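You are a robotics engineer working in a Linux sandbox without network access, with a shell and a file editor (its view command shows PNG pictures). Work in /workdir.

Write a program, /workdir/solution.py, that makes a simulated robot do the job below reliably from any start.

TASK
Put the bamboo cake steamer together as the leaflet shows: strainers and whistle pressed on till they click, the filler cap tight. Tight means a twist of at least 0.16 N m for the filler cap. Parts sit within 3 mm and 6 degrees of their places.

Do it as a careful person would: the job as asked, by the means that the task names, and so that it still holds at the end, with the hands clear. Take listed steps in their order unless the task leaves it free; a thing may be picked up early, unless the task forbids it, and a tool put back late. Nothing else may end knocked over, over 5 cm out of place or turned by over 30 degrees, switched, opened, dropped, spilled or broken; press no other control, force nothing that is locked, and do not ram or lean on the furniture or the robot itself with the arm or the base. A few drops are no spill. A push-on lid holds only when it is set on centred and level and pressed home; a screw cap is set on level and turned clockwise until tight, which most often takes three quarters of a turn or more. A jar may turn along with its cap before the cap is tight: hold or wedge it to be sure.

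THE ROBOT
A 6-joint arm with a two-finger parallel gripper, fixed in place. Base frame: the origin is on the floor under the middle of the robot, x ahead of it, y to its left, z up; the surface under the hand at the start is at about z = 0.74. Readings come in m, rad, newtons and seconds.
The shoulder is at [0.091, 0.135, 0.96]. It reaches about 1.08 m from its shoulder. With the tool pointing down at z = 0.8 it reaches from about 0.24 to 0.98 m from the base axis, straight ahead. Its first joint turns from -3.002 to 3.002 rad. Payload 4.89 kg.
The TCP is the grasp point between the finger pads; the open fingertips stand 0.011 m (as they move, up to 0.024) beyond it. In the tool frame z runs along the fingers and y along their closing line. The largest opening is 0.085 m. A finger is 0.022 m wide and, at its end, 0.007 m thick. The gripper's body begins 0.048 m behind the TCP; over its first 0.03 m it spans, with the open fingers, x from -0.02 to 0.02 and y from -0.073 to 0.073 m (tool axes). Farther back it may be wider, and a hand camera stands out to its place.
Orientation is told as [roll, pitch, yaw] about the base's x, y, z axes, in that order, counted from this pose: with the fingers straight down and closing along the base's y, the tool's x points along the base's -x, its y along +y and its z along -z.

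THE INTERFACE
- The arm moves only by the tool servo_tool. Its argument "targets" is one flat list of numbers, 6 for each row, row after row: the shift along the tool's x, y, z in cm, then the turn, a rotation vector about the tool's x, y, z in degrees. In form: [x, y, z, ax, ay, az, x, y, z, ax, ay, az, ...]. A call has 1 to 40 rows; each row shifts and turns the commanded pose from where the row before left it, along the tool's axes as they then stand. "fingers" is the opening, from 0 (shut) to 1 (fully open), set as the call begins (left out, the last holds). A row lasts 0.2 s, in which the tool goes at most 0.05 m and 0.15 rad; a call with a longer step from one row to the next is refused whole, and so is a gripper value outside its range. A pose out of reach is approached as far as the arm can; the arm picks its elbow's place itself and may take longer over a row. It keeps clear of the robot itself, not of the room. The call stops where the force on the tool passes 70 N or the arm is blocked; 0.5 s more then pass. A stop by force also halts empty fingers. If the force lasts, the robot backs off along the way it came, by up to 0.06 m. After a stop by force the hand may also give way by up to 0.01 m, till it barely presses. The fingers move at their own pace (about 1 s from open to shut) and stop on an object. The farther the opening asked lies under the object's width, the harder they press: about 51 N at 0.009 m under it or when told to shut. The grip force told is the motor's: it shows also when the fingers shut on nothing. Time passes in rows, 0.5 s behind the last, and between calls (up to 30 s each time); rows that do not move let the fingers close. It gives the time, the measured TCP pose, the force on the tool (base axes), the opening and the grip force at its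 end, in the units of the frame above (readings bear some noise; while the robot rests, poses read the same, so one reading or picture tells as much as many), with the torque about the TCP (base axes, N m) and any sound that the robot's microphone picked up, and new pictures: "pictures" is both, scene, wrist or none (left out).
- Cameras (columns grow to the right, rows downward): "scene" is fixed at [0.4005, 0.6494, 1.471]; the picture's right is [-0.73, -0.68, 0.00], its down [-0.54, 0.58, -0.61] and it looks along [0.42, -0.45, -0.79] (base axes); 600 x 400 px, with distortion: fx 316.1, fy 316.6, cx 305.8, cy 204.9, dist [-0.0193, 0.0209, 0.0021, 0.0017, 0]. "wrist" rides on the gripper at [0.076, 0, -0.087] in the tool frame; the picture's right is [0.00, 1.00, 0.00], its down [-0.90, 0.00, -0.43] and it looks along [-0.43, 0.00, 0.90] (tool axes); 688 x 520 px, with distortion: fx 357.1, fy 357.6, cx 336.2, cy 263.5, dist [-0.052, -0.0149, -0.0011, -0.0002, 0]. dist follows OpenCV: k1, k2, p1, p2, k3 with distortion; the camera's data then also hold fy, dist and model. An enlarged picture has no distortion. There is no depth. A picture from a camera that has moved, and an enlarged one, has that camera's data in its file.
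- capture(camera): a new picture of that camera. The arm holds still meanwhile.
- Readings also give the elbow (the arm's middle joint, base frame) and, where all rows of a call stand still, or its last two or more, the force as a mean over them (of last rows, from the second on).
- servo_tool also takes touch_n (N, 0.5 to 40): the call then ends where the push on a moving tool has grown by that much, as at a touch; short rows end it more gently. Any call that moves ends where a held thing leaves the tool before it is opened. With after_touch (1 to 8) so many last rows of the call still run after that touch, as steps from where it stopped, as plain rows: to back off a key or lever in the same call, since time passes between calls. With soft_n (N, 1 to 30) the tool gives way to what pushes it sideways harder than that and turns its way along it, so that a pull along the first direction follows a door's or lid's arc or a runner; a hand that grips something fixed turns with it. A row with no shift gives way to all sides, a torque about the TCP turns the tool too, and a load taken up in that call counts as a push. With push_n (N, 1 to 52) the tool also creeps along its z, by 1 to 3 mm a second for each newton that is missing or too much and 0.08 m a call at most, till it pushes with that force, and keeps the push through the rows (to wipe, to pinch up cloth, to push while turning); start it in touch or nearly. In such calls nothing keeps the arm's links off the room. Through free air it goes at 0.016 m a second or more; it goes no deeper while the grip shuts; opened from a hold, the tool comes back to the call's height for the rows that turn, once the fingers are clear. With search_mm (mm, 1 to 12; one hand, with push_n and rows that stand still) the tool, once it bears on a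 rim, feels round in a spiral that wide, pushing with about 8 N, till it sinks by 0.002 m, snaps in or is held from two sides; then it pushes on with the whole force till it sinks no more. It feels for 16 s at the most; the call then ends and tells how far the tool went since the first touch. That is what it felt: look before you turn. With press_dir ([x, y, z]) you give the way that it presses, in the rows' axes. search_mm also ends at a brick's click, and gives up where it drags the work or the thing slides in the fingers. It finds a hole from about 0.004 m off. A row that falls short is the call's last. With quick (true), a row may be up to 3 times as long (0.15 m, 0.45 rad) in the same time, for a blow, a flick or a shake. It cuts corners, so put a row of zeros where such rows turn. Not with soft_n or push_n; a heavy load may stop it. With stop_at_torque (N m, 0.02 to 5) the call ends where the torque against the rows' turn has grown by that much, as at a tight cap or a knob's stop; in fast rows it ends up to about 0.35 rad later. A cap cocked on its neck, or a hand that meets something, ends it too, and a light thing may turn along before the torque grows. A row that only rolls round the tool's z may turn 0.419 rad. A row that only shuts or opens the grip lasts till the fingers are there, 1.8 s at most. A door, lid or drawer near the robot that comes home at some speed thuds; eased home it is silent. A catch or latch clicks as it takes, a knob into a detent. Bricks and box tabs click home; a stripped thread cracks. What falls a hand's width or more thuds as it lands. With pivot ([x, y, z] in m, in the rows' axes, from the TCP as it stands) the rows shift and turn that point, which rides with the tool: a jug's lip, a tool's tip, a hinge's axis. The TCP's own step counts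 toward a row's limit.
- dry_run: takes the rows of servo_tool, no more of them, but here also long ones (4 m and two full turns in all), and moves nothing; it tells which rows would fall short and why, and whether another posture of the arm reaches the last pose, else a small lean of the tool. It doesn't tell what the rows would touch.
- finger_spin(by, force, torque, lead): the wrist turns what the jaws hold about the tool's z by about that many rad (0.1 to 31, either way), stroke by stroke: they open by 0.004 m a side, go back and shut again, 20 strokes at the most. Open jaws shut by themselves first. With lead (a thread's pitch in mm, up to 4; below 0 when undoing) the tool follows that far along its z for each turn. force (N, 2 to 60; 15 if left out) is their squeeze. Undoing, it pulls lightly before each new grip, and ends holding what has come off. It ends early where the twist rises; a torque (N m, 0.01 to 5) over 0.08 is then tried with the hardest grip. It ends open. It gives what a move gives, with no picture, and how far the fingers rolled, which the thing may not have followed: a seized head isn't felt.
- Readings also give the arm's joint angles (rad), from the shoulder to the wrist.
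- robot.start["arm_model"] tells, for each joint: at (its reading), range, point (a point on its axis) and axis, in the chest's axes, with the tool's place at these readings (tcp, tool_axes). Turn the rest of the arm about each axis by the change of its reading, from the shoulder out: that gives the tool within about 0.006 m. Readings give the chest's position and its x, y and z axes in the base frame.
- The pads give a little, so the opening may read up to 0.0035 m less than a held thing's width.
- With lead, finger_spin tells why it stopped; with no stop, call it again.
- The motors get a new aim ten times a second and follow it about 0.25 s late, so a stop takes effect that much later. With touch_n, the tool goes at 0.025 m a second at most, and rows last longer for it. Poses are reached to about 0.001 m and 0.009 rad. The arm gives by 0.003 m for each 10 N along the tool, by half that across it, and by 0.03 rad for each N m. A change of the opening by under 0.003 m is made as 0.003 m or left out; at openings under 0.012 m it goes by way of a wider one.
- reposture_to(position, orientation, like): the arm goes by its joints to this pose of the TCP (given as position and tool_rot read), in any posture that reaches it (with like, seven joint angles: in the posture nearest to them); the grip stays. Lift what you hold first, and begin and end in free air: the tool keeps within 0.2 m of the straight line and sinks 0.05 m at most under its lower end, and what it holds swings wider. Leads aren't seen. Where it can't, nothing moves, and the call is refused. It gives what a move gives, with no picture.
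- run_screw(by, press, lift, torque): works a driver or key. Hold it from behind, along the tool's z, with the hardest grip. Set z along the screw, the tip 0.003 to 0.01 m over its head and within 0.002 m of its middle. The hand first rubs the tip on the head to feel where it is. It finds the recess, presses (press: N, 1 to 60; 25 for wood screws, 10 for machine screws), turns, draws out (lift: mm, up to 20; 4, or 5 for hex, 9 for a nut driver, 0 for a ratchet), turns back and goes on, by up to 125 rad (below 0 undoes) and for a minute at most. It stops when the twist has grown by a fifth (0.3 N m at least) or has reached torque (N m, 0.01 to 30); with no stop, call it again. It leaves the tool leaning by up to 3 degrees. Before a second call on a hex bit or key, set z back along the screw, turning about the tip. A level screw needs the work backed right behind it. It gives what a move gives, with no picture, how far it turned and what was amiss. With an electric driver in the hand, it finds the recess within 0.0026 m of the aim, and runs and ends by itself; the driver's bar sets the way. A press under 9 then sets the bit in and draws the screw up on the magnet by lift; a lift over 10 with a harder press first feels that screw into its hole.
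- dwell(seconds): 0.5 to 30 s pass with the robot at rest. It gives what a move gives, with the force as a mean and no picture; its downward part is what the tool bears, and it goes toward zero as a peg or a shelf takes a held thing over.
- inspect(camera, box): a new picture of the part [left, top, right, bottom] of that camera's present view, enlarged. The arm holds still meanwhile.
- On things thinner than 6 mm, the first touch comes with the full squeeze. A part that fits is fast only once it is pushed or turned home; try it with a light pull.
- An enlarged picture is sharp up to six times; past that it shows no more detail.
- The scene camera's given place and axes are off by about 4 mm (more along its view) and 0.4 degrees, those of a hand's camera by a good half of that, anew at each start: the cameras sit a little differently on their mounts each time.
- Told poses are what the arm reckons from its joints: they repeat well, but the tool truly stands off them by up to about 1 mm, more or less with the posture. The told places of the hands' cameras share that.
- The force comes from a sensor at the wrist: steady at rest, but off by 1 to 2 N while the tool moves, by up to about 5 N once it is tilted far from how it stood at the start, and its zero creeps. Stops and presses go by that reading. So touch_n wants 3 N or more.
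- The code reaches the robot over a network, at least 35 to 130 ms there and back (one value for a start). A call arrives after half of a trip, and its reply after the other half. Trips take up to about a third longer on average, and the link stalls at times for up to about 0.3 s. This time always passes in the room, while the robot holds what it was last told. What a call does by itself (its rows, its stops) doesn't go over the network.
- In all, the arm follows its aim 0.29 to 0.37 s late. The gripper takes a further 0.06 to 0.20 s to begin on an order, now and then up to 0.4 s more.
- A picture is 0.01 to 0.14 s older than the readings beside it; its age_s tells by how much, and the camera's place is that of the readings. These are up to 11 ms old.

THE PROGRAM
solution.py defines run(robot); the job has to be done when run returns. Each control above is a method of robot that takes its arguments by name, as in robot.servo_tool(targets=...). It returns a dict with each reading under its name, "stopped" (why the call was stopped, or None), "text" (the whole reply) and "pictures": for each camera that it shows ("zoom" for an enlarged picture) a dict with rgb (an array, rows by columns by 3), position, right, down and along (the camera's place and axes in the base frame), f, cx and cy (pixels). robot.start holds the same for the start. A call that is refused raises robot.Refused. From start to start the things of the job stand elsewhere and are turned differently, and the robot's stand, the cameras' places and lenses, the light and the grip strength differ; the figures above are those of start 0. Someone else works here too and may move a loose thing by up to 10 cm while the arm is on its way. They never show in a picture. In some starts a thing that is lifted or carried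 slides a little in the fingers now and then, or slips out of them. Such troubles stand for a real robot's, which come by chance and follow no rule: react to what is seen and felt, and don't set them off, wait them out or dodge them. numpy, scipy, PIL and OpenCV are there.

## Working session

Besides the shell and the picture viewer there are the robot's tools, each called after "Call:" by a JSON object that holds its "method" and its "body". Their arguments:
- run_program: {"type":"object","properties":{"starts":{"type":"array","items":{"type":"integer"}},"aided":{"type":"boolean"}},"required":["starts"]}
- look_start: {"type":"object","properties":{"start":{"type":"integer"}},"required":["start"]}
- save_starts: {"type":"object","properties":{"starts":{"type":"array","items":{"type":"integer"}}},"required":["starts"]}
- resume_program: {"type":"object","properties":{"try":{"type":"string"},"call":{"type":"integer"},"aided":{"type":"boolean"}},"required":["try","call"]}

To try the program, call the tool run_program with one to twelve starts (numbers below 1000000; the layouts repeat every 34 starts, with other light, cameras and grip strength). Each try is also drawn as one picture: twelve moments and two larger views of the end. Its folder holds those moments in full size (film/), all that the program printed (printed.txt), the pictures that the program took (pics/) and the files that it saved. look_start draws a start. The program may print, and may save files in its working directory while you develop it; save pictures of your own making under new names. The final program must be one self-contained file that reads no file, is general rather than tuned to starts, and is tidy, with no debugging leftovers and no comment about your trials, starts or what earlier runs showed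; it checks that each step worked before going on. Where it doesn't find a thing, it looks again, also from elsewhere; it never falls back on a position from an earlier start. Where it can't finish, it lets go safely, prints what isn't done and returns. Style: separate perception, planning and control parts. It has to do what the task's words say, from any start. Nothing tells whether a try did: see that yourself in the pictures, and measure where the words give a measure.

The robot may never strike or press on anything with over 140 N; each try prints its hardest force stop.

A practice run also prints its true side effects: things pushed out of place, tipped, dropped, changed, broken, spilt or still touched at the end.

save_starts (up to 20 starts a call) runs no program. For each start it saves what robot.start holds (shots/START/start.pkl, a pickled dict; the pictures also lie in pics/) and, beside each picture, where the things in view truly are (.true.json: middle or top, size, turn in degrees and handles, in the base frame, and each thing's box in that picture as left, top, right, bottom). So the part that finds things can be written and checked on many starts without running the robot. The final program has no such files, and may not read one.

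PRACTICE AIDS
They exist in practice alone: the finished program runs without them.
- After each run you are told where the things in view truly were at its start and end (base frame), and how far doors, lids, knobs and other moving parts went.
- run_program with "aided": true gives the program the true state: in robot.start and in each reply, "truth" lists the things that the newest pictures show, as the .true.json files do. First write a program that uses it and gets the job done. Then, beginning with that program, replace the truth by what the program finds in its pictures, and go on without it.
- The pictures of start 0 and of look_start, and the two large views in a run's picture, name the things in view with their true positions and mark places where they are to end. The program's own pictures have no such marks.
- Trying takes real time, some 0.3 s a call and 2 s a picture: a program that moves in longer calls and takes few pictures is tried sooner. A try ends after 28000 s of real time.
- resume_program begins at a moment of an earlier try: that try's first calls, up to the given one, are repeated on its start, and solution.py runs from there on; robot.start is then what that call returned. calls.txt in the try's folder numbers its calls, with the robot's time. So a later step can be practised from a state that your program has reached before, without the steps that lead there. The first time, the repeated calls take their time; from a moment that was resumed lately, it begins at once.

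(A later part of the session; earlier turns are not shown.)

```bash
cd /workdir && sed -n 420,700p src/b_perception.py
```

```text
                    yield from ((pixels[half].mean(axis=0), 1.0) for half in (along < 0, along >= 0))

    def weigh(self, part, offsets):
        """The evidence for the part, moved by each offset, and the most that there could be.

        Both are areas. Pixels of the right colour count for it; bare ground within its outline
        and anything else just outside of it count against it. Also gives the share that is in sight.
        """
        view, materials = self.view, sorted(set(part.shape.materials))
        scale = view.scale(part.middle)
        corner, size = view.box(part, int(6 * MM * scale) + 2)
        outside = (corner > view.size).any() or (corner + size < 0).any()
        if outside or size.max() > 500 or view.steepness(part.middle) < 0.55:
            return np.zeros((3, len(offsets)))
        shifts = view.project(part.middle + offsets) - view.project(part.middle)
        reach = int(abs(shifts).max()) + 2
        drawn = np.zeros(3 * size[::-1], np.uint8)
        view.paint(drawn, part, [1 + materials.index(material) for material in part.shape.materials], corner, 3)
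        drawn = drawn[1::3, 1::3]
        away = cv2.distanceTransform(np.uint8(drawn == 0), cv2.DIST_L2, 3)
        tints, filled, seen = (np.float32(crop(image, corner - reach, size + 2 * reach))
                               for image in (view.tints, self.filled, self.open))

        def total(gains, where):
            sums = cv2.matchTemplate(np.float32(gains * seen), np.float32(where), cv2.TM_CCORR)
            return sample(sums, (shifts + reach)[None])[0] / scale ** 2

        evidence = -1.3 * total(filled, (away > 1.5) & (away < 1.5 + 5 * MM * scale))
        for index, material in enumerate(materials):
            bare = 0.3 if material == "hollow" else -1.0
            evidence += total(np.where(filled, 0.45 + 0.55 * likeness(tints, material), bare), drawn == 1 + index)
        in_sight = total(1.0, drawn > 0)
        return np.stack([evidence, in_sight, in_sight * scale ** 2 / max(np.count_nonzero(drawn), 1)])


@dataclass
class Verdict:
    part: Part
    evidence: float
    quality: float       # the evidence as a share of the most that there could be
    sightings: float     # in how many views the part is in sight


def weigh_up(witnesses, part, reach):
    """The verdict on the part at the best place within reach; each of several views may be a little off."""
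    steps = np.arange(-reach, reach + MM, 2 * MM)
    offsets = np.stack(np.meshgrid(steps, steps, [0.0]), axis=-1).reshape(-1, 3)
    exact, in_sight, shares = np.stack([witness.weigh(part, offsets) for witness in witnesses], axis=1)
    slack = disc(2 if len(witnesses) > 1 else 0)
    evidence = sum(cv2.dilate(scores.reshape(len(steps), -1), slack).ravel() for scores in exact)
    best = np.argmax(evidence + exact.sum(axis=0))
    return Verdict(Part(part.shape, shift(*offsets[best]) @ part.pose), evidence[best],
                   evidence[best] / max(in_sight[:, best].sum(), 1e-9), shares[:, best].sum())


def upside_down(view, part):
    """Whether a standing cap or strainer shows the dark wall of its bore where its top should be."""
    if part.lying or np.pi not in part.shape.rests:
        return False
    angles = np.arange(0, 360, 10) * DEG
    circle = np.column_stack([np.cos(angles), np.sin(angles), np.zeros(len(angles))])
    radii = part.shape.radii[1] + np.array([-1.6, -1.0, -0.4, 0.9, 1.5, 2.1]) * MM
    rings = part.pose[:3, 3] + part.shape.height * UP + np.multiply.outer(radii, circle)
    brightness = sample(view.rgb, view.project(rings)).sum(axis=-1) + 15
    steps = brightness[:3].min(axis=0) / brightness[3:].mean(axis=0)
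    return min(np.percentile(np.roll(steps, start)[:14], 80) for start in range(len(steps))) < 0.79


def right_way_round(view, part, believed_axis):
    """The pose of a part that may lie on its side; its two ends differ only in their edges."""
    def merit(pose):
        foot_in_sight = np.clip(dot(pose[:3, 2], part.middle - view.eye) / 0.03, -1, 1)
        _, match = fit_resting(view, Part(part.shape, pose), 2 * MM)
        return match + 0.035 * foot_in_sight + 0.008 * dot(pose[:3, 2], believed_axis)

    if abs(part.pose[2, 2]) > 0.05:
        return part.pose
    if part.shape.reversible:
        return part.pose if dot(part.pose[:3, 2], believed_axis) > 0 else part.reversed_pose
    return max((part.pose, part.reversed_pose), key=merit)


def identify(witnesses, first, pixel, missing):
    """The part that explains the patch at this pixel of the first witness's view, or None."""
    def plausibility(part):
        usual = abs(tilt_of(part.pose) - (part.shape.rests[1] if part.shape is WHISTLE else 0.0)) < 0.1
        return (1.0 if usual else 0.95) * (1.0 if part.shape in missing else 0.85)

    guesses = []
    for shape in KIT:
        for tilt in shape.rests[:2]:
            x, y, _ = first.view.on_level(pixel, Part(shape, shape.resting(0, 0, first.support, tilt)).middle[2])
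            yaws = np.arange(0, 360 if tilt else 1, 20) * DEG
            turned = [Part(shape, shape.resting(x, y, first.support, tilt, yaw)) for yaw in yaws]
            guesses.append(max((weigh_up([first], part, 10 * MM) for part in turned), key=lambda v: v.evidence))
    verdicts = []
    for guess in sorted(guesses, key=lambda v: -v.evidence * plausibility(v.part))[:6]:
        if guess.quality > 0.15:
            part, match = fit_resting(first.view, guess.part, 5 * MM, first.open == 0)
            verdict = weigh_up(witnesses, part, 10 * MM if len(witnesses) > 1 else 0.0)
            verdicts.append((verdict.evidence * plausibility(part) * (0.3 + match), part, match, verdict))
    if verdicts:
        _, fitted, match, best = max(verdicts, key=lambda entry: entry[0])
        if best.quality * plausibility(best.part) > 0.5 and best.sightings > 0.5 and match > 0.3:
            return Part(fitted.shape, best.part.reversed_pose) if upside_down(first.view, fitted) else best.part
    return None


def discover(views, scene, allowed):
    """Adds the parts that the views show at allowed places and that are not known yet."""
    found = []
    for support in (TABLE_Z, DECK_Z):
        witnesses = [Witness(view, scene, support) for view in views]
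        patches = [(witness, pixel, cut) for witness in witnesses for pixel, cut in witness.patches()]
        for witness, pixel, _ in sorted(patches, key=lambda patch: patch[2]):
            if allowed(witness.view.on_level(pixel, support + 0.015)) and witness.open[int(pixel[1]), int(pixel[0])]:
                part = identify(witnesses, witness, pixel, scene.missing())
                if part is not None and scene.support_under(part.middle) == support:
                    found.append(part)
                    scene.loose.append(part)
                    for other in witnesses:
                        other.learn_of(part)
    return found


def refresh(view, scene, centre, radius):
    """Brings the loose parts round the centre up to date. Returns those that the view shows."""
    def near(place):
        return np.linalg.norm(place[:2] - centre[:2]) < radius

    seen = []
    for old in sorted(scene.loose, key=lambda part: np.linalg.norm(part.middle - view.eye)):
        if near(old.middle):
            scene.loose.remove(old)
            witness = Witness(view, scene, scene.support_under(old.middle))
            if witness.weigh(old, np.zeros((1, 3)))[2, 0] < 0.6:
                scene.loose.append(old)
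            elif part := identify([witness], witness, view.project(old.middle), scene.missing()):
                scene.loose.append(part)
                seen.append(part)
    seen += discover([view], scene, lambda place: near(place) and scene.floor_plan.to_edge(place) > 0)
    for part in seen:
        unseen = [other for other in scene.loose if other.shape is part.shape and other not in seen]
        if scene.spare(part.shape) > 0 and unseen:
            scene.loose.remove(min(unseen, key=lambda other: distance(other.pose, part.pose)))
    return seen


def find_strays(views, scene):
    """Stand-ins for what several views show on the table or the deck and no known part explains."""
    strays = []
    for support in (TABLE_Z, DECK_Z):
        places = [witness.view.on_level(pixel, support + STRAY.height / 2)
                  for witness in (Witness(view, scene, support) for view in views) for pixel, _ in witness.patches()]
        places = np.reshape([place for place in places if scene.floor_plan.to_edge(place) > 0
                             and scene.support_under(place) == support], (-1, 3))
        while len(places):
            near = max(np.linalg.norm(places - places[:, None], axis=-1) < 0.012, key=np.count_nonzero)
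            middle = places[near].mean(axis=0)
            if np.count_nonzero(near) < 3:
                break
            strays.append((np.count_nonzero(near), Part(STRAY, STRAY.resting(*middle[:2], support))))
            places = places[np.linalg.norm(places - middle, axis=-1) > 0.04]
    return [stray for _, stray in sorted(strays, key=lambda entry: -entry[0])]


def vote(views, z, pictures, usable):
    """A map of the level z from what each view says, the steepest counting most; NaN where none does."""
    cells = FloorPlan.cells(z)
    sums = np.zeros((2,) + cells.shape[:2])
    for view, picture, mask in zip(views, pictures, usable):
        pixels, steepness = view.project(cells), view.steepness(cells)
        weights = sample(np.uint8(mask), pixels, smooth=False) * (steepness > 0.5) * steepness ** 8
        sums += weights * sample(np.uint8(picture), pixels, smooth=False), weights
    return np.divide(*sums, out=np.full(cells.shape[:2], np.nan), where=sums[1] > 0)


def table_outline(views):
    """A convex outline, in the base frame, of as much of the table as the views show."""
    table = vote(views, TABLE_Z, [view.table for view in views], [view.clear for view in views]) > 0.5
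    _, labels, stats, _ = cv2.connectedComponentsWithStats(cv2.morphologyEx(np.uint8(table), cv2.MORPH_OPEN, disc(3)))
    if len(stats) < 2:
        raise Setback("the table is not in sight")
    largest = labels == 1 + np.argmax(stats[1:, cv2.CC_STAT_AREA])
    return cv2.convexHull(np.float32(FloorPlan.cells(TABLE_Z)[largest][:, :2]))


def cells_within(outline):
    inside = np.zeros((len(FloorPlan.XS), len(FloorPlan.YS)), np.uint8)
    fill_hull(inside, (outline[..., ::-1] - (FloorPlan.YS[0], FloorPlan.XS[0])) / FloorPlan.CELL, 1)
    return inside > 0


def find_boiler(views, outline, mounted):
    """The boiler's pose: a steel rectangle at the height of the deck, with the nozzles in place."""
    steel = vote(views, DECK_Z, [likeness(view.tints, "steel") > 0.3 for view in views], [view.clear for view in views])
    steel = np.float32(np.nan_to_num(steel, nan=0.5))
    grid = np.stack(np.meshgrid(*[np.arange(-50, 51) * FloorPlan.CELL] * 2, indexing="ij"), axis=-1)
    inside, best = cells_within(outline), (-np.inf, None)
    for yaw in np.arange(0, 180, 3) * DEG:
        beyond = (abs(grid @ turn("z", yaw)[:2, :2]) - DECK_HALF).max(axis=-1)
        deck, around = beyond < 0, (beyond > 0) & (beyond < 0.02)
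        scores = cv2.filter2D(steel, -1, deck / deck.sum() - around / around.sum()) * inside
        row, column = np.unravel_index(np.argmax(scores), scores.shape)
        if scores[row, column] > best[0]:
            best = scores[row, column], shift(FloorPlan.XS[row], FloorPlan.YS[column], DECK_Z) @ turn("z", yaw)
    rim = transform(best[1], deck_rim(0.0))
    views = sorted(views, key=lambda view: -view.shows(rim).mean() * view.steepness(best[1][:3, 3]))[:3]
    fits = [[fit_boiler(view, Scene(best[1] @ turn("z", flip), mounted=mounted), 15 * MM) for view in views]
            for flip in (0.0, np.pi)]
    fits.sort(key=lambda several: -sum(match for _, match in several))
    boiler, match = max(fits[0], key=lambda fit: fit[1])
    if match < 0.3:
        raise Setback("the boiler is not in sight")
    return boiler


def find_leaflet(furniture, inner):
    """The ends of the leaflet's foot, the one long straight side of the furniture within the table."""
    cells, sides = FloorPlan.cells(TABLE_Z), []
    for contour in cv2.findContours(np.uint8(furniture), cv2.RETR_LIST, cv2.CHAIN_APPROX_NONE)[0]:
        corners = cv2.approxPolyDP(contour, 2.5, True)[:, 0, ::-1]
        sides += [(cells[tuple(a)], cells[tuple(b)]) for a, b in zip(corners, np.roll(corners, -1, axis=0))
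                  if inner[tuple((a + b) // 2)] and np.linalg.norm(b - a) * FloorPlan.CELL > 0.34]
    if not sides:
        return None
    start, end = min(sides, key=lambda side: np.linalg.norm(side[0] + side[1]))
    return np.array([start, end] if np.cross(start, end)[2] < 0 else [end, start])


def map_floor(views, scene, outline):
    """The table, and as furniture all that stands on it and is larger than a part, or lies far out beyond it."""
    known = scene.fixtures() + scene.loose
    usable = [view.clear * ~view.mask(known + view.held, scene.boiler, grow=4) for view in views]
    bare = vote(views, TABLE_Z, [view.table for view in views], usable)
    cells, inside = FloorPlan.cells(TABLE_Z), cells_within(outline)
    covered = scene.support_under(cells, 0.03) == DECK_Z
    for part in scene.loose:
        covered |= np.linalg.norm(cells[..., :2] - part.middle[:2], axis=-1) < 0.05
    table = inside & np.where(np.isnan(bare), covered, bare > 0.5)
    far = np.linalg.norm(cells[..., :2], axis=-1) > 0.8
    inner = cv2.erode(np.uint8(inside), disc(8)) > 0
    furniture = cv2.morphologyEx(np.uint8(~table & (inner | far)), cv2.MORPH_OPEN, disc(4)) > 0
    _, labels, stats, _ = cv2.connectedComponentsWithStats(np.uint8(furniture))
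    furniture &= stats[labels, cv2.CC_STAT_AREA] * FloorPlan.CELL ** 2 > 0.08 ** 2
    return FloorPlan(inside & ~furniture, furniture, find_leaflet(furniture, inner), sure=not scene.missing())


def credit(views, scene, part):
    """How well the views bear out a loose part, with all the others known."""
    rest = scene.without(part)
    verdict = weigh_up([Witness(view, rest, scene.support_under(part.middle)) for view in views], part, 4 * MM)
    return verdict.quality * verdict.sightings / (verdict.sightings + 0.3)


def read_scene(views, scene):
    """Finds the boiler, the loose parts and the furniture anew."""
    outline = table_outline(views)
    scene.boiler = find_boiler(views, outline, scene.mounted)
    scene.loose = []
    discover(views, scene, lambda place: cv2.pointPolygonTest(outline, place[:2], False) > 0)
    for shape in KIT:
        while scene.spare(shape) > 0 and (rivals := [part for part in scene.loose if part.shape is shape]):
            scene.loose.remove(min(rivals, key=lambda part: credit(views, scene, part)))
    if scene.floor_plan is None or not scene.floor_plan.sure:
        scene.floor_plan = map_floor(views, scene, outline)
    scene.strays = find_strays(views, scene)[:len(scene.missing())] if scene.missing() else []
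```

```bash
cd /workdir && cat src/c_planning.py
```

```text
# ======================================================================================
# Planning
# ======================================================================================

SPINS = turn("z", np.arange(0, 360, 7.5) * DEG)
HEIGHT_WEIGHT = 2.5      # heights are known better than places, so a gap below counts for more
TRAVEL_FLOOR = TABLE_Z + TALL_TUBE.height + 15 * MM
FURNITURE_TOP = TABLE_Z + 0.32
SURVEY_HEIGHT = TABLE_Z + 0.42
SAG = 20 * MM            # room that is left under a carried part, in case it slides in the fingers


class Kinematics:
    """The arm in closed form, in the coordinates (swing, radius, height, pitch, side, roll).

    Swing and roll are its first and last joint, radius is how far out the forearm ends,
    height is the TCP's, pitch and side are how the tool leans outwards and sideways.
    """

    def __init__(self, start):
        model = start["arm_model"]
        points, axes = np.array(model["point"]), np.array(model["axis"])
        self.base = points[0] + start["chest position"]
        self.offset = dot(points[5] - points[0], axes[1])
        self.upper = np.linalg.norm(np.cross(points[3] - points[1], axes[1]))
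        self.fore = np.linalg.norm(np.cross(points[4] - points[3], axes[1]))
        self.link = abs(dot(points[6] - points[5], axes[5]))
        self.tool = dot(model["tcp"] - points[5], axes[6])
        self.reach = self.upper + self.fore - 11 * MM
        self.roll_limit = model["range"][6][1] - 4 * DEG

    @staticmethod
    def _directions(swing, pitch):
        zero = np.zeros_like(swing)
        out = np.stack([np.cos(swing), np.sin(swing), zero], axis=-1)
        across = np.stack([-np.sin(swing), np.cos(swing), zero], axis=-1)
        back = -np.cos(pitch)[..., None] * out - np.sin(pitch)[..., None] * UP
        return out, across, back

    def coordinates(self, poses):
        x_tool, z_tool = poses[..., :3, 0], poses[..., :3, 2]
        wrist = poses[..., :3, 3] - self.tool * z_tool - self.base
        span = np.maximum(np.hypot(wrist[..., 0], wrist[..., 1]), self.offset)
        swing = np.arctan2(wrist[..., 1], wrist[..., 0]) - np.arcsin(self.offset / span)
        pitch = np.arctan2(z_tool[..., 0] * np.cos(swing) + z_tool[..., 1] * np.sin(swing), -z_tool[..., 2])
        out, across, back = self._directions(swing, pitch)
        side = np.arcsin(np.clip(dot(z_tool, across), -1, 1))
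        roll = np.arctan2(dot(x_tool, np.cross(z_tool, back)), dot(x_tool, back))
        return np.stack([swing, dot(wrist + self.link * back, out), poses[..., 2, 3], pitch, side, roll], axis=-1)

    def poses(self, coordinates):
        swing, radius, height, pitch, side, roll = np.moveaxis(np.asarray(coordinates, float), -1, 0)
        out, across, back = self._directions(swing, pitch)
        z_tool = np.cos(side)[..., None] * np.cross(back, across) + np.sin(side)[..., None] * across
        x_tool = np.cos(roll)[..., None] * back + np.sin(roll)[..., None] * np.cross(z_tool, back)
        tcp = self.base + radius[..., None] * out + self.offset * across - self.link * back + self.tool * z_tool
        tcp[..., 2] = height
        poses = np.tile(np.eye(4), np.shape(swing) + (1, 1))
        poses[..., :3, :] = np.stack([x_tool, np.cross(z_tool, x_tool), z_tool, tcp], axis=-1)
        return poses

    def _rise(self, coordinates):
        """Height of the forearm's end over the shoulder."""
        height, pitch, side = (coordinates[..., i] for i in (2, 3, 4))
        return height + self.tool * np.cos(side) * np.cos(pitch) - self.link * np.sin(pitch) - self.base[2]

    def slack(self, coordinates):
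        """How much farther the arm could stretch."""
        return self.reach - np.hypot(coordinates[..., 1], self._rise(coordinates))

    def reachable(self, coordinates):
        swing, radius, _, pitch, side, roll = np.moveaxis(coordinates, -1, 0)
        clear_of_stand = radius > np.where(self._rise(coordinates) > 0.02, 0.17, 0.28)
        return ((self.slack(coordinates) >= 0) & clear_of_stand & (abs(roll) < self.roll_limit)
                & (abs(swing) < 105 * DEG) & (pitch > -58 * DEG) & (pitch < 66 * DEG) & (abs(side) < 58 * DEG))

    def within_reach(self, coordinates):
        """The same coordinates, with the arm drawn in as far as it has to be."""
        coordinates = np.array(coordinates)
        widest = np.sqrt(np.maximum(self.reach ** 2 - self._rise(coordinates) ** 2, 0))
        coordinates[..., 1] = np.minimum(coordinates[..., 1], widest)
        return coordinates

    def arm_balls(self, coordinates):
        """Middles of balls, 5 cm in radius, that cover the wrist and the forearm."""
        radius, rise = coordinates[..., 1], self._rise(coordinates)
        out, across, back = self._directions(coordinates[..., 0], coordinates[..., 3])
        span = np.hypot(radius, rise)
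        bend = np.arccos(np.clip((span ** 2 + self.upper ** 2 - self.fore ** 2) / (2 * span * self.upper), -1, 1))
        slope = (np.arctan2(rise, radius) + bend)[..., None]
        elbow = self.base + self.upper * (np.cos(slope) * out + np.sin(slope) * UP)
        end = self.base + radius[..., None] * out + rise[..., None] * UP
        balls = [end + share * (elbow - end) for share in (0.15, 0.3, 0.45, 0.6)]
        balls += [end + share * self.offset * across for share in (-0.1, 0.25, 0.6, 1.0)]
        balls += [end + self.offset * across - share * self.link * back for share in (-0.6, 0.5, 1.0)]
        return np.stack(balls, axis=-2)


class Obstacles:
    """The scene as upright prisms, so that the way straight up from a free pose is free."""

    def __init__(self, scene):
        self.scene = scene
        parts = scene.loose + scene.strays + (scene.fixtures() if scene.boiler is not None else [])
        self.posts = [post for part in parts for post in self._posts(part)]

    @staticmethod
    def _posts(part):
        shape = part.shape
        if tilt_of(part.pose) < 20 * DEG:
            tops = {radius: shape.heights[shape.radii >= radius].max() for radius in (shape.radius, 5 * MM)}
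            narrow = shape.radii[shape.heights > tops[shape.radius] + 4.4 * MM]
            corners = [(shape.radius, tops[shape.radius] + 4 * MM), (narrow.max(), shape.height)] \
                if len(narrow) else [(shape.radius, shape.height)]
            return [(*part.pose[:2, 3], radius, part.pose[2, 3] + top) for radius, top in corners]
        along = transform(part.pose, np.outer(np.linspace(0.15, 0.85, 3) * shape.height, UP))
        top = transform(part.pose, shape.rings(8).reshape(-1, 3))[:, 2].max()
        return [(x, y, shape.radius + 3 * MM, top) for x, y, _ in along]

    def gaps(self, middles, radii):
        """The least gap between the balls and each obstacle; the furniture comes first."""
        def prism(aside, top):
            aside, above = aside - radii, HEIGHT_WEIGHT * (middles[..., 2] - radii - top)
            return np.maximum(aside, above).min(axis=-1)

        plan, boiler = self.scene.floor_plan, self.scene.boiler
        gaps = [prism(plan.to_furniture(middles) if plan else np.inf, FURNITURE_TOP)]
        if boiler is not None:
            beyond = abs((middles[..., :2] - boiler[:2, 3]) @ boiler[:2, :2]) - DECK_HALF
            gaps.append(prism(beyond.max(axis=-1), DECK_Z))
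        for x, y, radius, top in self.posts:
            gaps.append(prism(np.hypot(middles[..., 0] - x, middles[..., 1] - y) - radius, top))
        return np.stack(gaps, axis=-1)


@dataclass
class Grip:
    """The tool's pose in the frame of a part, and the part's width between the pads."""
    pose: np.ndarray
    width: float
    cost: float = 0.0


@dataclass
class Transfer:
    """A way to move a part to a goal in one grip, with the tool's poses at the start and at the end."""
    goal: np.ndarray
    grip: Grip
    pick: np.ndarray
    place: np.ndarray
    opening: float
    cost: float


@lru_cache(maxsize=None)
def side_grip(shape, hold, lean, tilts):
    """A grip across the axis, leaning from it about the closing line, or None.

    The pads get as long a hold as they can while they stay off the support with the part
    resting at each of the tilts.
    """
    attitude, width = turn("y", lean) @ FINGERS_DOWN, shape.width(hold)
    tip = fingertip(width)
    x, z = np.meshgrid(np.arange(-35, 35.1, 0.5) * MM, np.arange(hold[0] - 0.03, hold[1] + 0.03, 0.5 * MM))
    tcps = np.stack([x.ravel(), np.zeros(x.size), z.ravel()], axis=-1)
    pad = np.array([(side * PAD_HALF_WIDTH, 0, along) for side in (-1, 1) for along in (tip, tip - PAD_LENGTH)])
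    corners = transform(attitude, pad)
    allowed = np.full(len(tcps), True)
    if min(tilts) < 60 * DEG or hold[2] > 5 * MM:
        allowed &= tcps[:, 2] + corners[:, 2].min() >= hold[2]
    for tilt in tilts:
        up = np.array([np.copysign(np.sin(tilt), lean), 0, np.cos(tilt)])
        allowed &= tcps @ up + (corners @ up).min() + shape.foot_height(tilt) >= 2.5 * MM
    tcps = tcps[allowed]
    if not len(tcps):
        return None
    on_pad = (np.outer(np.linspace(hold[0], hold[1], 20), UP) - tcps[:, None]) @ attitude[:3, :3]
    inside = np.minimum.reduce([PAD_HALF_WIDTH - abs(on_pad[..., 0]), tip - on_pad[..., 2],
                                on_pad[..., 2] - tip + PAD_LENGTH])
    lengths = np.clip(inside / (3 * MM), 0, 1).mean(axis=1) * (hold[1] - hold[0])
    best = np.argmax(lengths + 0.05 * np.maximum(inside, 0).mean(axis=1))
    if lengths[best] < (6 * MM if tilts[0] < 110 * DEG else 2.9 * MM):  # less will do to turn a part over
        return None
    cost = 2 * abs(abs(lean) - tilts[-1]) + 3 * np.exp(-lengths[best] / (8 * MM))
    return Grip(shift(*tcps[best]) @ attitude, width, cost)


def end_grip(shape):
    """A grip on both ends of a lying part."""
    pose = shift(fingertip(shape.height) - 3 * MM, 0, shape.height / 2) @ turn("y", np.pi / 2)
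    return Grip(pose @ turn("z", np.pi / 2) @ FINGERS_DOWN, shape.height, 3.0 if shape.height < 0.06 else 6.0)


def grips(shape, tilts):
    """The grips in which a part may go from the first tilt to the second, the best first."""
    leans = [lean * DEG for lean in range(-180, 180, 5)
             if all(abs(abs(lean * DEG) - tilt) < 61 * DEG for tilt in tilts)]
    found = [side_grip(shape, hold, lean, tilts) for hold in shape.holds for lean in leans]
    if all(abs(np.cos(tilt)) < 0.2 for tilt in tilts) and shape.height < MAX_GAP - 4 * MM:
        found.append(end_grip(shape))
    return sorted(filter(None, found), key=lambda grip: grip.cost)


def eased(start, end, steps):
    """Points from start to end that begin and end slowly, no farther apart than 1 / steps."""
    ramp = np.array([0.25, 0.6])
    speeds = np.concatenate([ramp, np.ones(max(int(np.ceil(steps - 2 * ramp.sum())), 0)), ramp[::-1]])
    return start + np.outer(np.cumsum(speeds) / speeds.sum(), end - start)


class Planner:
    def __init__(self, kinematics, scene):
        self.kinematics = kinematics
        self.scene = scene
        self.failures = []   # poses of the tool in which a part could not be picked up

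    def _balls(self, poses, coordinates, gap, load=None):
        hand, arm = hand_balls(min(gap, MAX_GAP)), self.kinematics.arm_balls(coordinates)
        middles, radii = [transform(poses, hand[:, :3]), arm], [hand[:, 3], np.full(arm.shape[-2], 0.05)]
        if load is not None:
            rings = load.shape.rings(8).reshape(-1, 3)
            middles.append(transform(poses @ load.pose, rings) - SAG * UP)
            radii.append(np.zeros(len(rings)))
        return np.concatenate(middles, axis=-2), np.concatenate(radii)

    def costs(self, poses, gap, obstacles, headroom=0.0, load=None, floor=TABLE_Z + 1.5 * MM):
        """How awkward each pose is; infinite where it is out of reach or too tight."""
        coordinates = self.kinematics.coordinates(poses)
        raised = coordinates + [0, 0, headroom, 0, 0, 0]
        usable = self.kinematics.reachable(coordinates) & self.kinematics.reachable(raised)
        costs = np.full(len(poses), np.inf)
        if usable.any():
            coordinates, raised = coordinates[usable], raised[usable]
            middles, radii = self._balls(poses[usable], coordinates, gap, load)
            gaps = obstacles.gaps(middles, radii)
            free = (gaps.min(axis=-1) > 3 * MM) & ((middles[..., 2] - radii).min(axis=-1) > floor)
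            slack = np.minimum(self.kinematics.slack(coordinates), self.kinematics.slack(raised))
            cost = (4 * np.exp(-np.maximum(gaps, 0) / (8 * MM)).sum(axis=-1) + np.exp(-slack / (8 * MM))
                    + 0.05 * abs(coordinates[:, 5]))
            costs[usable] = np.where(free, cost, np.inf)
        return costs

    def best_pose(self, part_poses, grip, gap, obstacles, headroom):
        """The parts are round, so the hand may stand at any spin about their axis."""
        poses = np.vstack([part_pose @ SPINS @ grip for part_pose in part_poses])
        costs = self.costs(poses, gap, obstacles, headroom)
        camera_low = np.maximum(-poses[:, 2, 0], 0)
        costs += 0.5 * camera_low + 8 * abs(poses[:, 2, 1])
        for failure in self.failures:
            costs += 6 * (abs(poses - failure) < [0.4, 0.4, 0.4, 0.03]).all(axis=(1, 2))
        best = np.argmin(costs)
        return poses[best], costs[best]

    def transfer(self, part, goal):
        """The best way to take the part to the goal pose in one grip, or None."""
        obstacles, best = Obstacles(self.scene.without(part)), None
        starts = [part.pose, part.reversed_pose] if part.shape.reversible and part.lying else [part.pose]
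        for grip in grips(part.shape, tuple(round(tilt_of(pose), 2) for pose in (part.pose, goal))):
            if best is not None and grip.cost > best.cost:
                break
            place, place_cost = self.best_pose([goal], grip.pose, grip.width + 12 * MM, obstacles, 35 * MM)
            for play, play_cost in ((20 * MM, 0.0), (11 * MM, 1.0)) if np.isfinite(place_cost) else ():
                opening = min(grip.width + play, MAX_GAP)
                pick, pick_cost = self.best_pose(starts, grip.pose, opening, obstacles, TRAVEL_FLOOR - TABLE_Z)
                cost = grip.cost + place_cost + pick_cost + play_cost
                if np.isfinite(cost) and (best is None or cost < best.cost):
                    best = Transfer(goal, grip, pick, place, opening, cost)
        return best

    def adjusted(self, transfer, part, before):
        """The same transfer for a part that was found a little off; None if it is no longer free."""
        motion = shift(*(part.pose[:3, 3] - before[:3, 3]))
        if part.lying:
            motion = part.pose @ np.linalg.inv(before)
        pick = motion @ transfer.pick
        if np.isfinite(self.costs(pick[None], transfer.opening, Obstacles(self.scene.without(part)))[0]):
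            return replace(transfer, pick=pick)
        return None

    def placing(self, goal, load, width, like):
        """The tool's pose that brings the held part to the goal, as much as may be like the one given."""
        poses = goal @ SPINS @ np.linalg.inv(load.pose)
        costs = self.costs(poses, width + 12 * MM, Obstacles(self.scene), 35 * MM)
        costs += np.linalg.norm(poses[:, :3, :3] - like[:3, :3], axis=(1, 2))
        if not np.isfinite(costs.min()):
            raise Setback(f"the {load.shape.name} cannot be set down as it is held")
        return poses[np.argmin(costs)]

    def pressing(self, top):
        """The most upright pose in which the shut fingertips bear on the middle of a part's top."""
        for lean in np.array([0, 4, -4, 8, -8, 12, -12, 16, -16, 24, -24]) * DEG:
            grip = turn("y", lean) @ FINGERS_DOWN @ shift(np.sign(lean) * PAD_HALF_WIDTH, 0, -fingertip(0.0))
            pose, cost = self.best_pose([shift(z=5 * MM) @ top], grip, 0.0, Obstacles(self.scene), 0.02)
            if np.isfinite(cost):
                return shift(z=-5 * MM) @ pose
        raise Setback("there is no room to press")

    def free_spots(self, part=None, count=4):
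        """Open places on the table within easy reach, the most open first."""
        cells = FloorPlan.cells(TABLE_Z)[::5, ::5].reshape(-1, 3)
        span = np.linalg.norm(cells[:, :2] - self.kinematics.base[:2], axis=1)
        cells = cells[(span > 0.4) & (span < 0.8) & (self.scene.floor_plan.to_edge(cells) > 0.07)]
        room = Obstacles(self.scene.without(part)).gaps(cells[:, None], np.zeros(1)).min(axis=-1)
        room = np.minimum(room, self.scene.floor_plan.to_edge(cells))
        spots = []
        for cell in cells[np.argsort(-room)][:np.count_nonzero(room > 0.045)]:
            if len(spots) < count and all(np.linalg.norm(cell - spot) > 0.1 for spot in spots):
                spots.append(cell)
        return spots

    def parking(self, load, width):
        """A resting pose on a free spot for the held part, and the tool's pose that goes with it."""
        shape, obstacles, spots = load.shape, Obstacles(self.scene), self.free_spots()
        for drop, tilt, spot in product((0.0, 6 * MM, 15 * MM), shape.rests + shape.rocks, spots):
            rests = [shape.resting(*spot + drop * UP, tilt, yaw * DEG) for yaw in range(0, 360, 45)]
            place, cost = self.best_pose(rests, np.linalg.inv(load.pose), width + 12 * MM, obstacles, 0.1)
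            if np.isfinite(cost):
                return shift(z=-drop) @ place @ load.pose, place
        raise Setback(f"there is no place to set the {shape.name} down")

    def raking(self, part):
        """The shut hand's poses at the start and the end of a stroke that draws a part into the open.

        The fingertips come down behind the part, or as far back on it as there is room for.
        """
        obstacles, support = Obstacles(self.scene.without(part)), self.scene.support_under(part.middle)
        leans = np.array([0, 15, -15, 30, -30, 45, -45]) * DEG
        attitudes = np.vstack([SPINS[::2] @ turn("y", lean) @ FINGERS_DOWN
                               @ shift(np.sign(lean) * PAD_HALF_WIDTH, 0, -fingertip(0.0)) for lean in leans])
        middle, best = np.append(part.middle[:2], support + 0.01), (np.inf, None, None)
        low_on_it, plan = 1.2 * (part.middle[2] - support), self.scene.floor_plan
        for direction, length in product(SPINS[::3, :3, 0], (0.03, 0.05)):
            path = middle + np.outer([0, 0.3, 0.6, 1], length * direction)
            room = obstacles.gaps(path[:, None], np.zeros(1))[:, 2 if support == DECK_Z else 0:].min(axis=-1)
            room = np.minimum(room, 0.06)
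            stays = self.scene.support_under(path[-1], -0.02) == support and plan.to_edge(path[-1]) > 0.05
            if not stays or (room < min(room[0], part.shape.radius) - 2 * MM).any():
                continue
            for back, height in ((1.9, 5 * MM), (0.6, low_on_it), (0.0, low_on_it), (-0.35, low_on_it)):
                starts = shift(*middle - back * part.shape.radius * direction + (height - 0.01) * UP) @ attitudes
                ends = shift(*length * direction) @ starts
                costs = self.costs(starts, 0.0, obstacles, 0.08) + self.costs(ends, 0.0, obstacles, 0.08)
                costs += 2 * starts[:, 2, 2] - 1.5 * back - 200 * room[-1]
                if costs.min() < best[0]:
                    best = costs.min(), starts[np.argmin(costs)], ends[np.argmin(costs)]
        if best[1] is None:
            raise Setback(f"there is no way to get at the {part.shape.name}")
        return best[1:]

    def detour(self, part, goal):
        """A transfer to a free spot from where the part is easier to take to the goal.

        Returns the transfer, the pose that the part is left in and the cost of the whole way.
        """
        shape, best = part.shape, (None, None, np.inf)
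        onward = Planner(self.kinematics, self.scene.without(part))
        attitudes = [(tilt, yaw * DEG) for tilt in shape.rests + shape.rocks if tilt < tilt_of(part.pose) + 10 * DEG
                     for yaw in (range(0, 360, 45) if 0 < tilt < np.pi else [0])]
        for spot in self.free_spots(part):
            for tilt, yaw in attitudes:
                release = shape.resting(*spot, tilt, yaw)
                rest = release if tilt in shape.rests else shape.resting(*spot)
                first = self.transfer(part, release)
                if first is None or first.cost >= best[2]:
                    continue
                second = onward.transfer(Part(shape, rest), goal)
                cost = first.cost + (second.cost if second else 15 + 3 * tilt_of(rest))
                if cost < best[2]:
                    best = first, rest, cost
        return best

    def next_move(self, parts, goal):
        """The handiest of the parts, how to move it next, and where that leaves it if not at the goal.

        There is no transfer if none of them can be gripped.
        """
        options = sorted(((part, self.transfer(part, goal)) for part in parts),
                         key=lambda option: option[1].cost if option[1] else np.inf)
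        for part, direct in options:
            if direct is None or direct.cost > 5.5:
                first, rest, cost = self.detour(part, goal)
                if first is not None and (direct is None or cost < direct.cost):
                    return part, first, rest
            if direct is not None:
                return part, direct, None
        return parts[0], None, None

    def survey_arcs(self, stagger):
        """Poses on three arcs round the robot from which the camera looks steeply down."""
        arcs = []
        for radius, pitch, roll, spacing in ((0.52, -10, 0, 36), (0.33, -22, 0, 48), (0.63, 17, 168, 26)):
            swings = (np.arange(-5, 5) + (0.5 if stagger else 0.0)) * spacing * DEG
            arc = np.array([[swing, radius, SURVEY_HEIGHT, pitch * DEG, 0.0, roll * DEG] for swing in swings])
            arcs.append(list(self.kinematics.poses(arc[self.kinematics.reachable(arc)])))
        return arcs

    def viewpoint(self, target, ranges, like, gap, load=None):
        """A pose from which the hand's camera looks steeply down on the target.

        Of those that are free, it is the one that differs least from the pose `like`.
        """
        ray = np.array([-0.1, 0.0, 1.0]) / np.hypot(0.1, 1.0)
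        leans = turn("y", np.array([0, 15, 30, 45]) * DEG) @ FINGERS_DOWN
        attitudes = np.concatenate([like[None], (SPINS[::2, None] @ leans).reshape(-1, 4, 4)])
        wanted, obstacles = self.kinematics.coordinates(like), Obstacles(self.scene)
        for reach in ranges:
            poses = attitudes.copy()
            poses[:, :3, 3] = target - poses[:, :3, :3] @ (CAMERA_PLACE + reach * ray)
            steepness = -(poses[:, :3, :3] @ ray)[:, 2]
            costs = self.costs(poses, gap, obstacles, load=load, floor=TRAVEL_FLOOR) + 6 * (1 - steepness)
            costs += abs(self.kinematics.coordinates(poses) - wanted)[:, 3:].sum(axis=-1)
            if np.isfinite(costs.min()):
                return poses[np.argmin(costs)]
        return None

    def stroke(self, part_pose, shape):
        """Tool poses along the longest clockwise turn that the hand can give an upright part."""
        angles = np.arange(0, -720, -6) * DEG
        for lean in np.array([0, 10, -10, 20, -20, 30, -30]) * DEG:
            grip = side_grip(shape, shape.holds[0], lean, (0.0,))
            poses = part_pose @ turn("z", angles) @ grip.pose
            usable = np.isfinite(self.costs(poses, grip.width + 16 * MM, Obstacles(self.scene), 30 * MM))
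            runs = np.split(np.arange(len(poses)), np.flatnonzero(np.diff(usable)) + 1)
            run = max((run for run in runs if usable[run[0]]), key=len, default=[])
            if len(run) > 16:
                return poses[run[1:-1]]
        raise Setback(f"there is no room to turn the {shape.name}")

    def leg(self, start, end):
        """Coordinates along a straight leg, one for each servo row."""
        fine = self.kinematics.poses(np.linspace(start, end, 21))
        length = np.linalg.norm(np.diff(fine[:, :3, 3], axis=0), axis=-1).max() * 20
        angle = Rotation.from_matrix(np.swapaxes(fine[:-1, :3, :3], 1, 2) @ fine[1:, :3, :3]).magnitude().max() * 20
        if length < 0.1 * MM and angle < 0.1 * DEG:
            return np.zeros((0, 6))
        return self.kinematics.within_reach(eased(start, end, max(length / 0.04, angle / 0.13)))

    def route(self, start, goal, gap, load=None):
        """Tool poses that go up, across at the lowest safe height, and down to the goal."""
        a, b = self.kinematics.coordinates(np.stack([start, goal]))
        obstacles = Obstacles(self.scene)
        for lift in np.arange(0, 0.45, 0.015):
            over_a, over_b = a.copy(), b.copy()
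            over_a[2], over_b[2] = np.maximum([a[2], b[2]], min(a[2], b[2]) + lift)
            over_a, over_b = self.kinematics.within_reach([over_a, over_b])
            for tuck in (0.0, 0.08, 0.2):
                middle = (over_a + over_b) / 2 - [0, tuck, 0, 0, 0, 0]
                corners = [over_a, middle, over_b] if tuck else [over_a, over_b]
                across = np.vstack([np.linspace(p, q, 24) for p, q in zip(corners, corners[1:])])
                across = self.kinematics.within_reach(across)
                middles, radii = self._balls(self.kinematics.poses(across), across, gap, load)
                gaps = obstacles.gaps(middles, radii)
                margins = np.full(gaps.shape[-1], 0.03)
                margins[0] = min(0.03, gaps[0, 0] - 3 * MM, gaps[-1, 0] - 3 * MM)
                if (middles[..., 2] - radii).min() < TRAVEL_FLOOR - MM or (gaps[:, 1:] < margins[1:]).any():
                    break
                if (gaps >= margins).all() and middle[1] > 0.15:
                    corners = [a] + corners + [b]
                    return self.kinematics.poses(np.vstack([self.leg(p, q) for p, q in zip(corners, corners[1:])]))
        raise Setback("there is no free way for the arm")
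```

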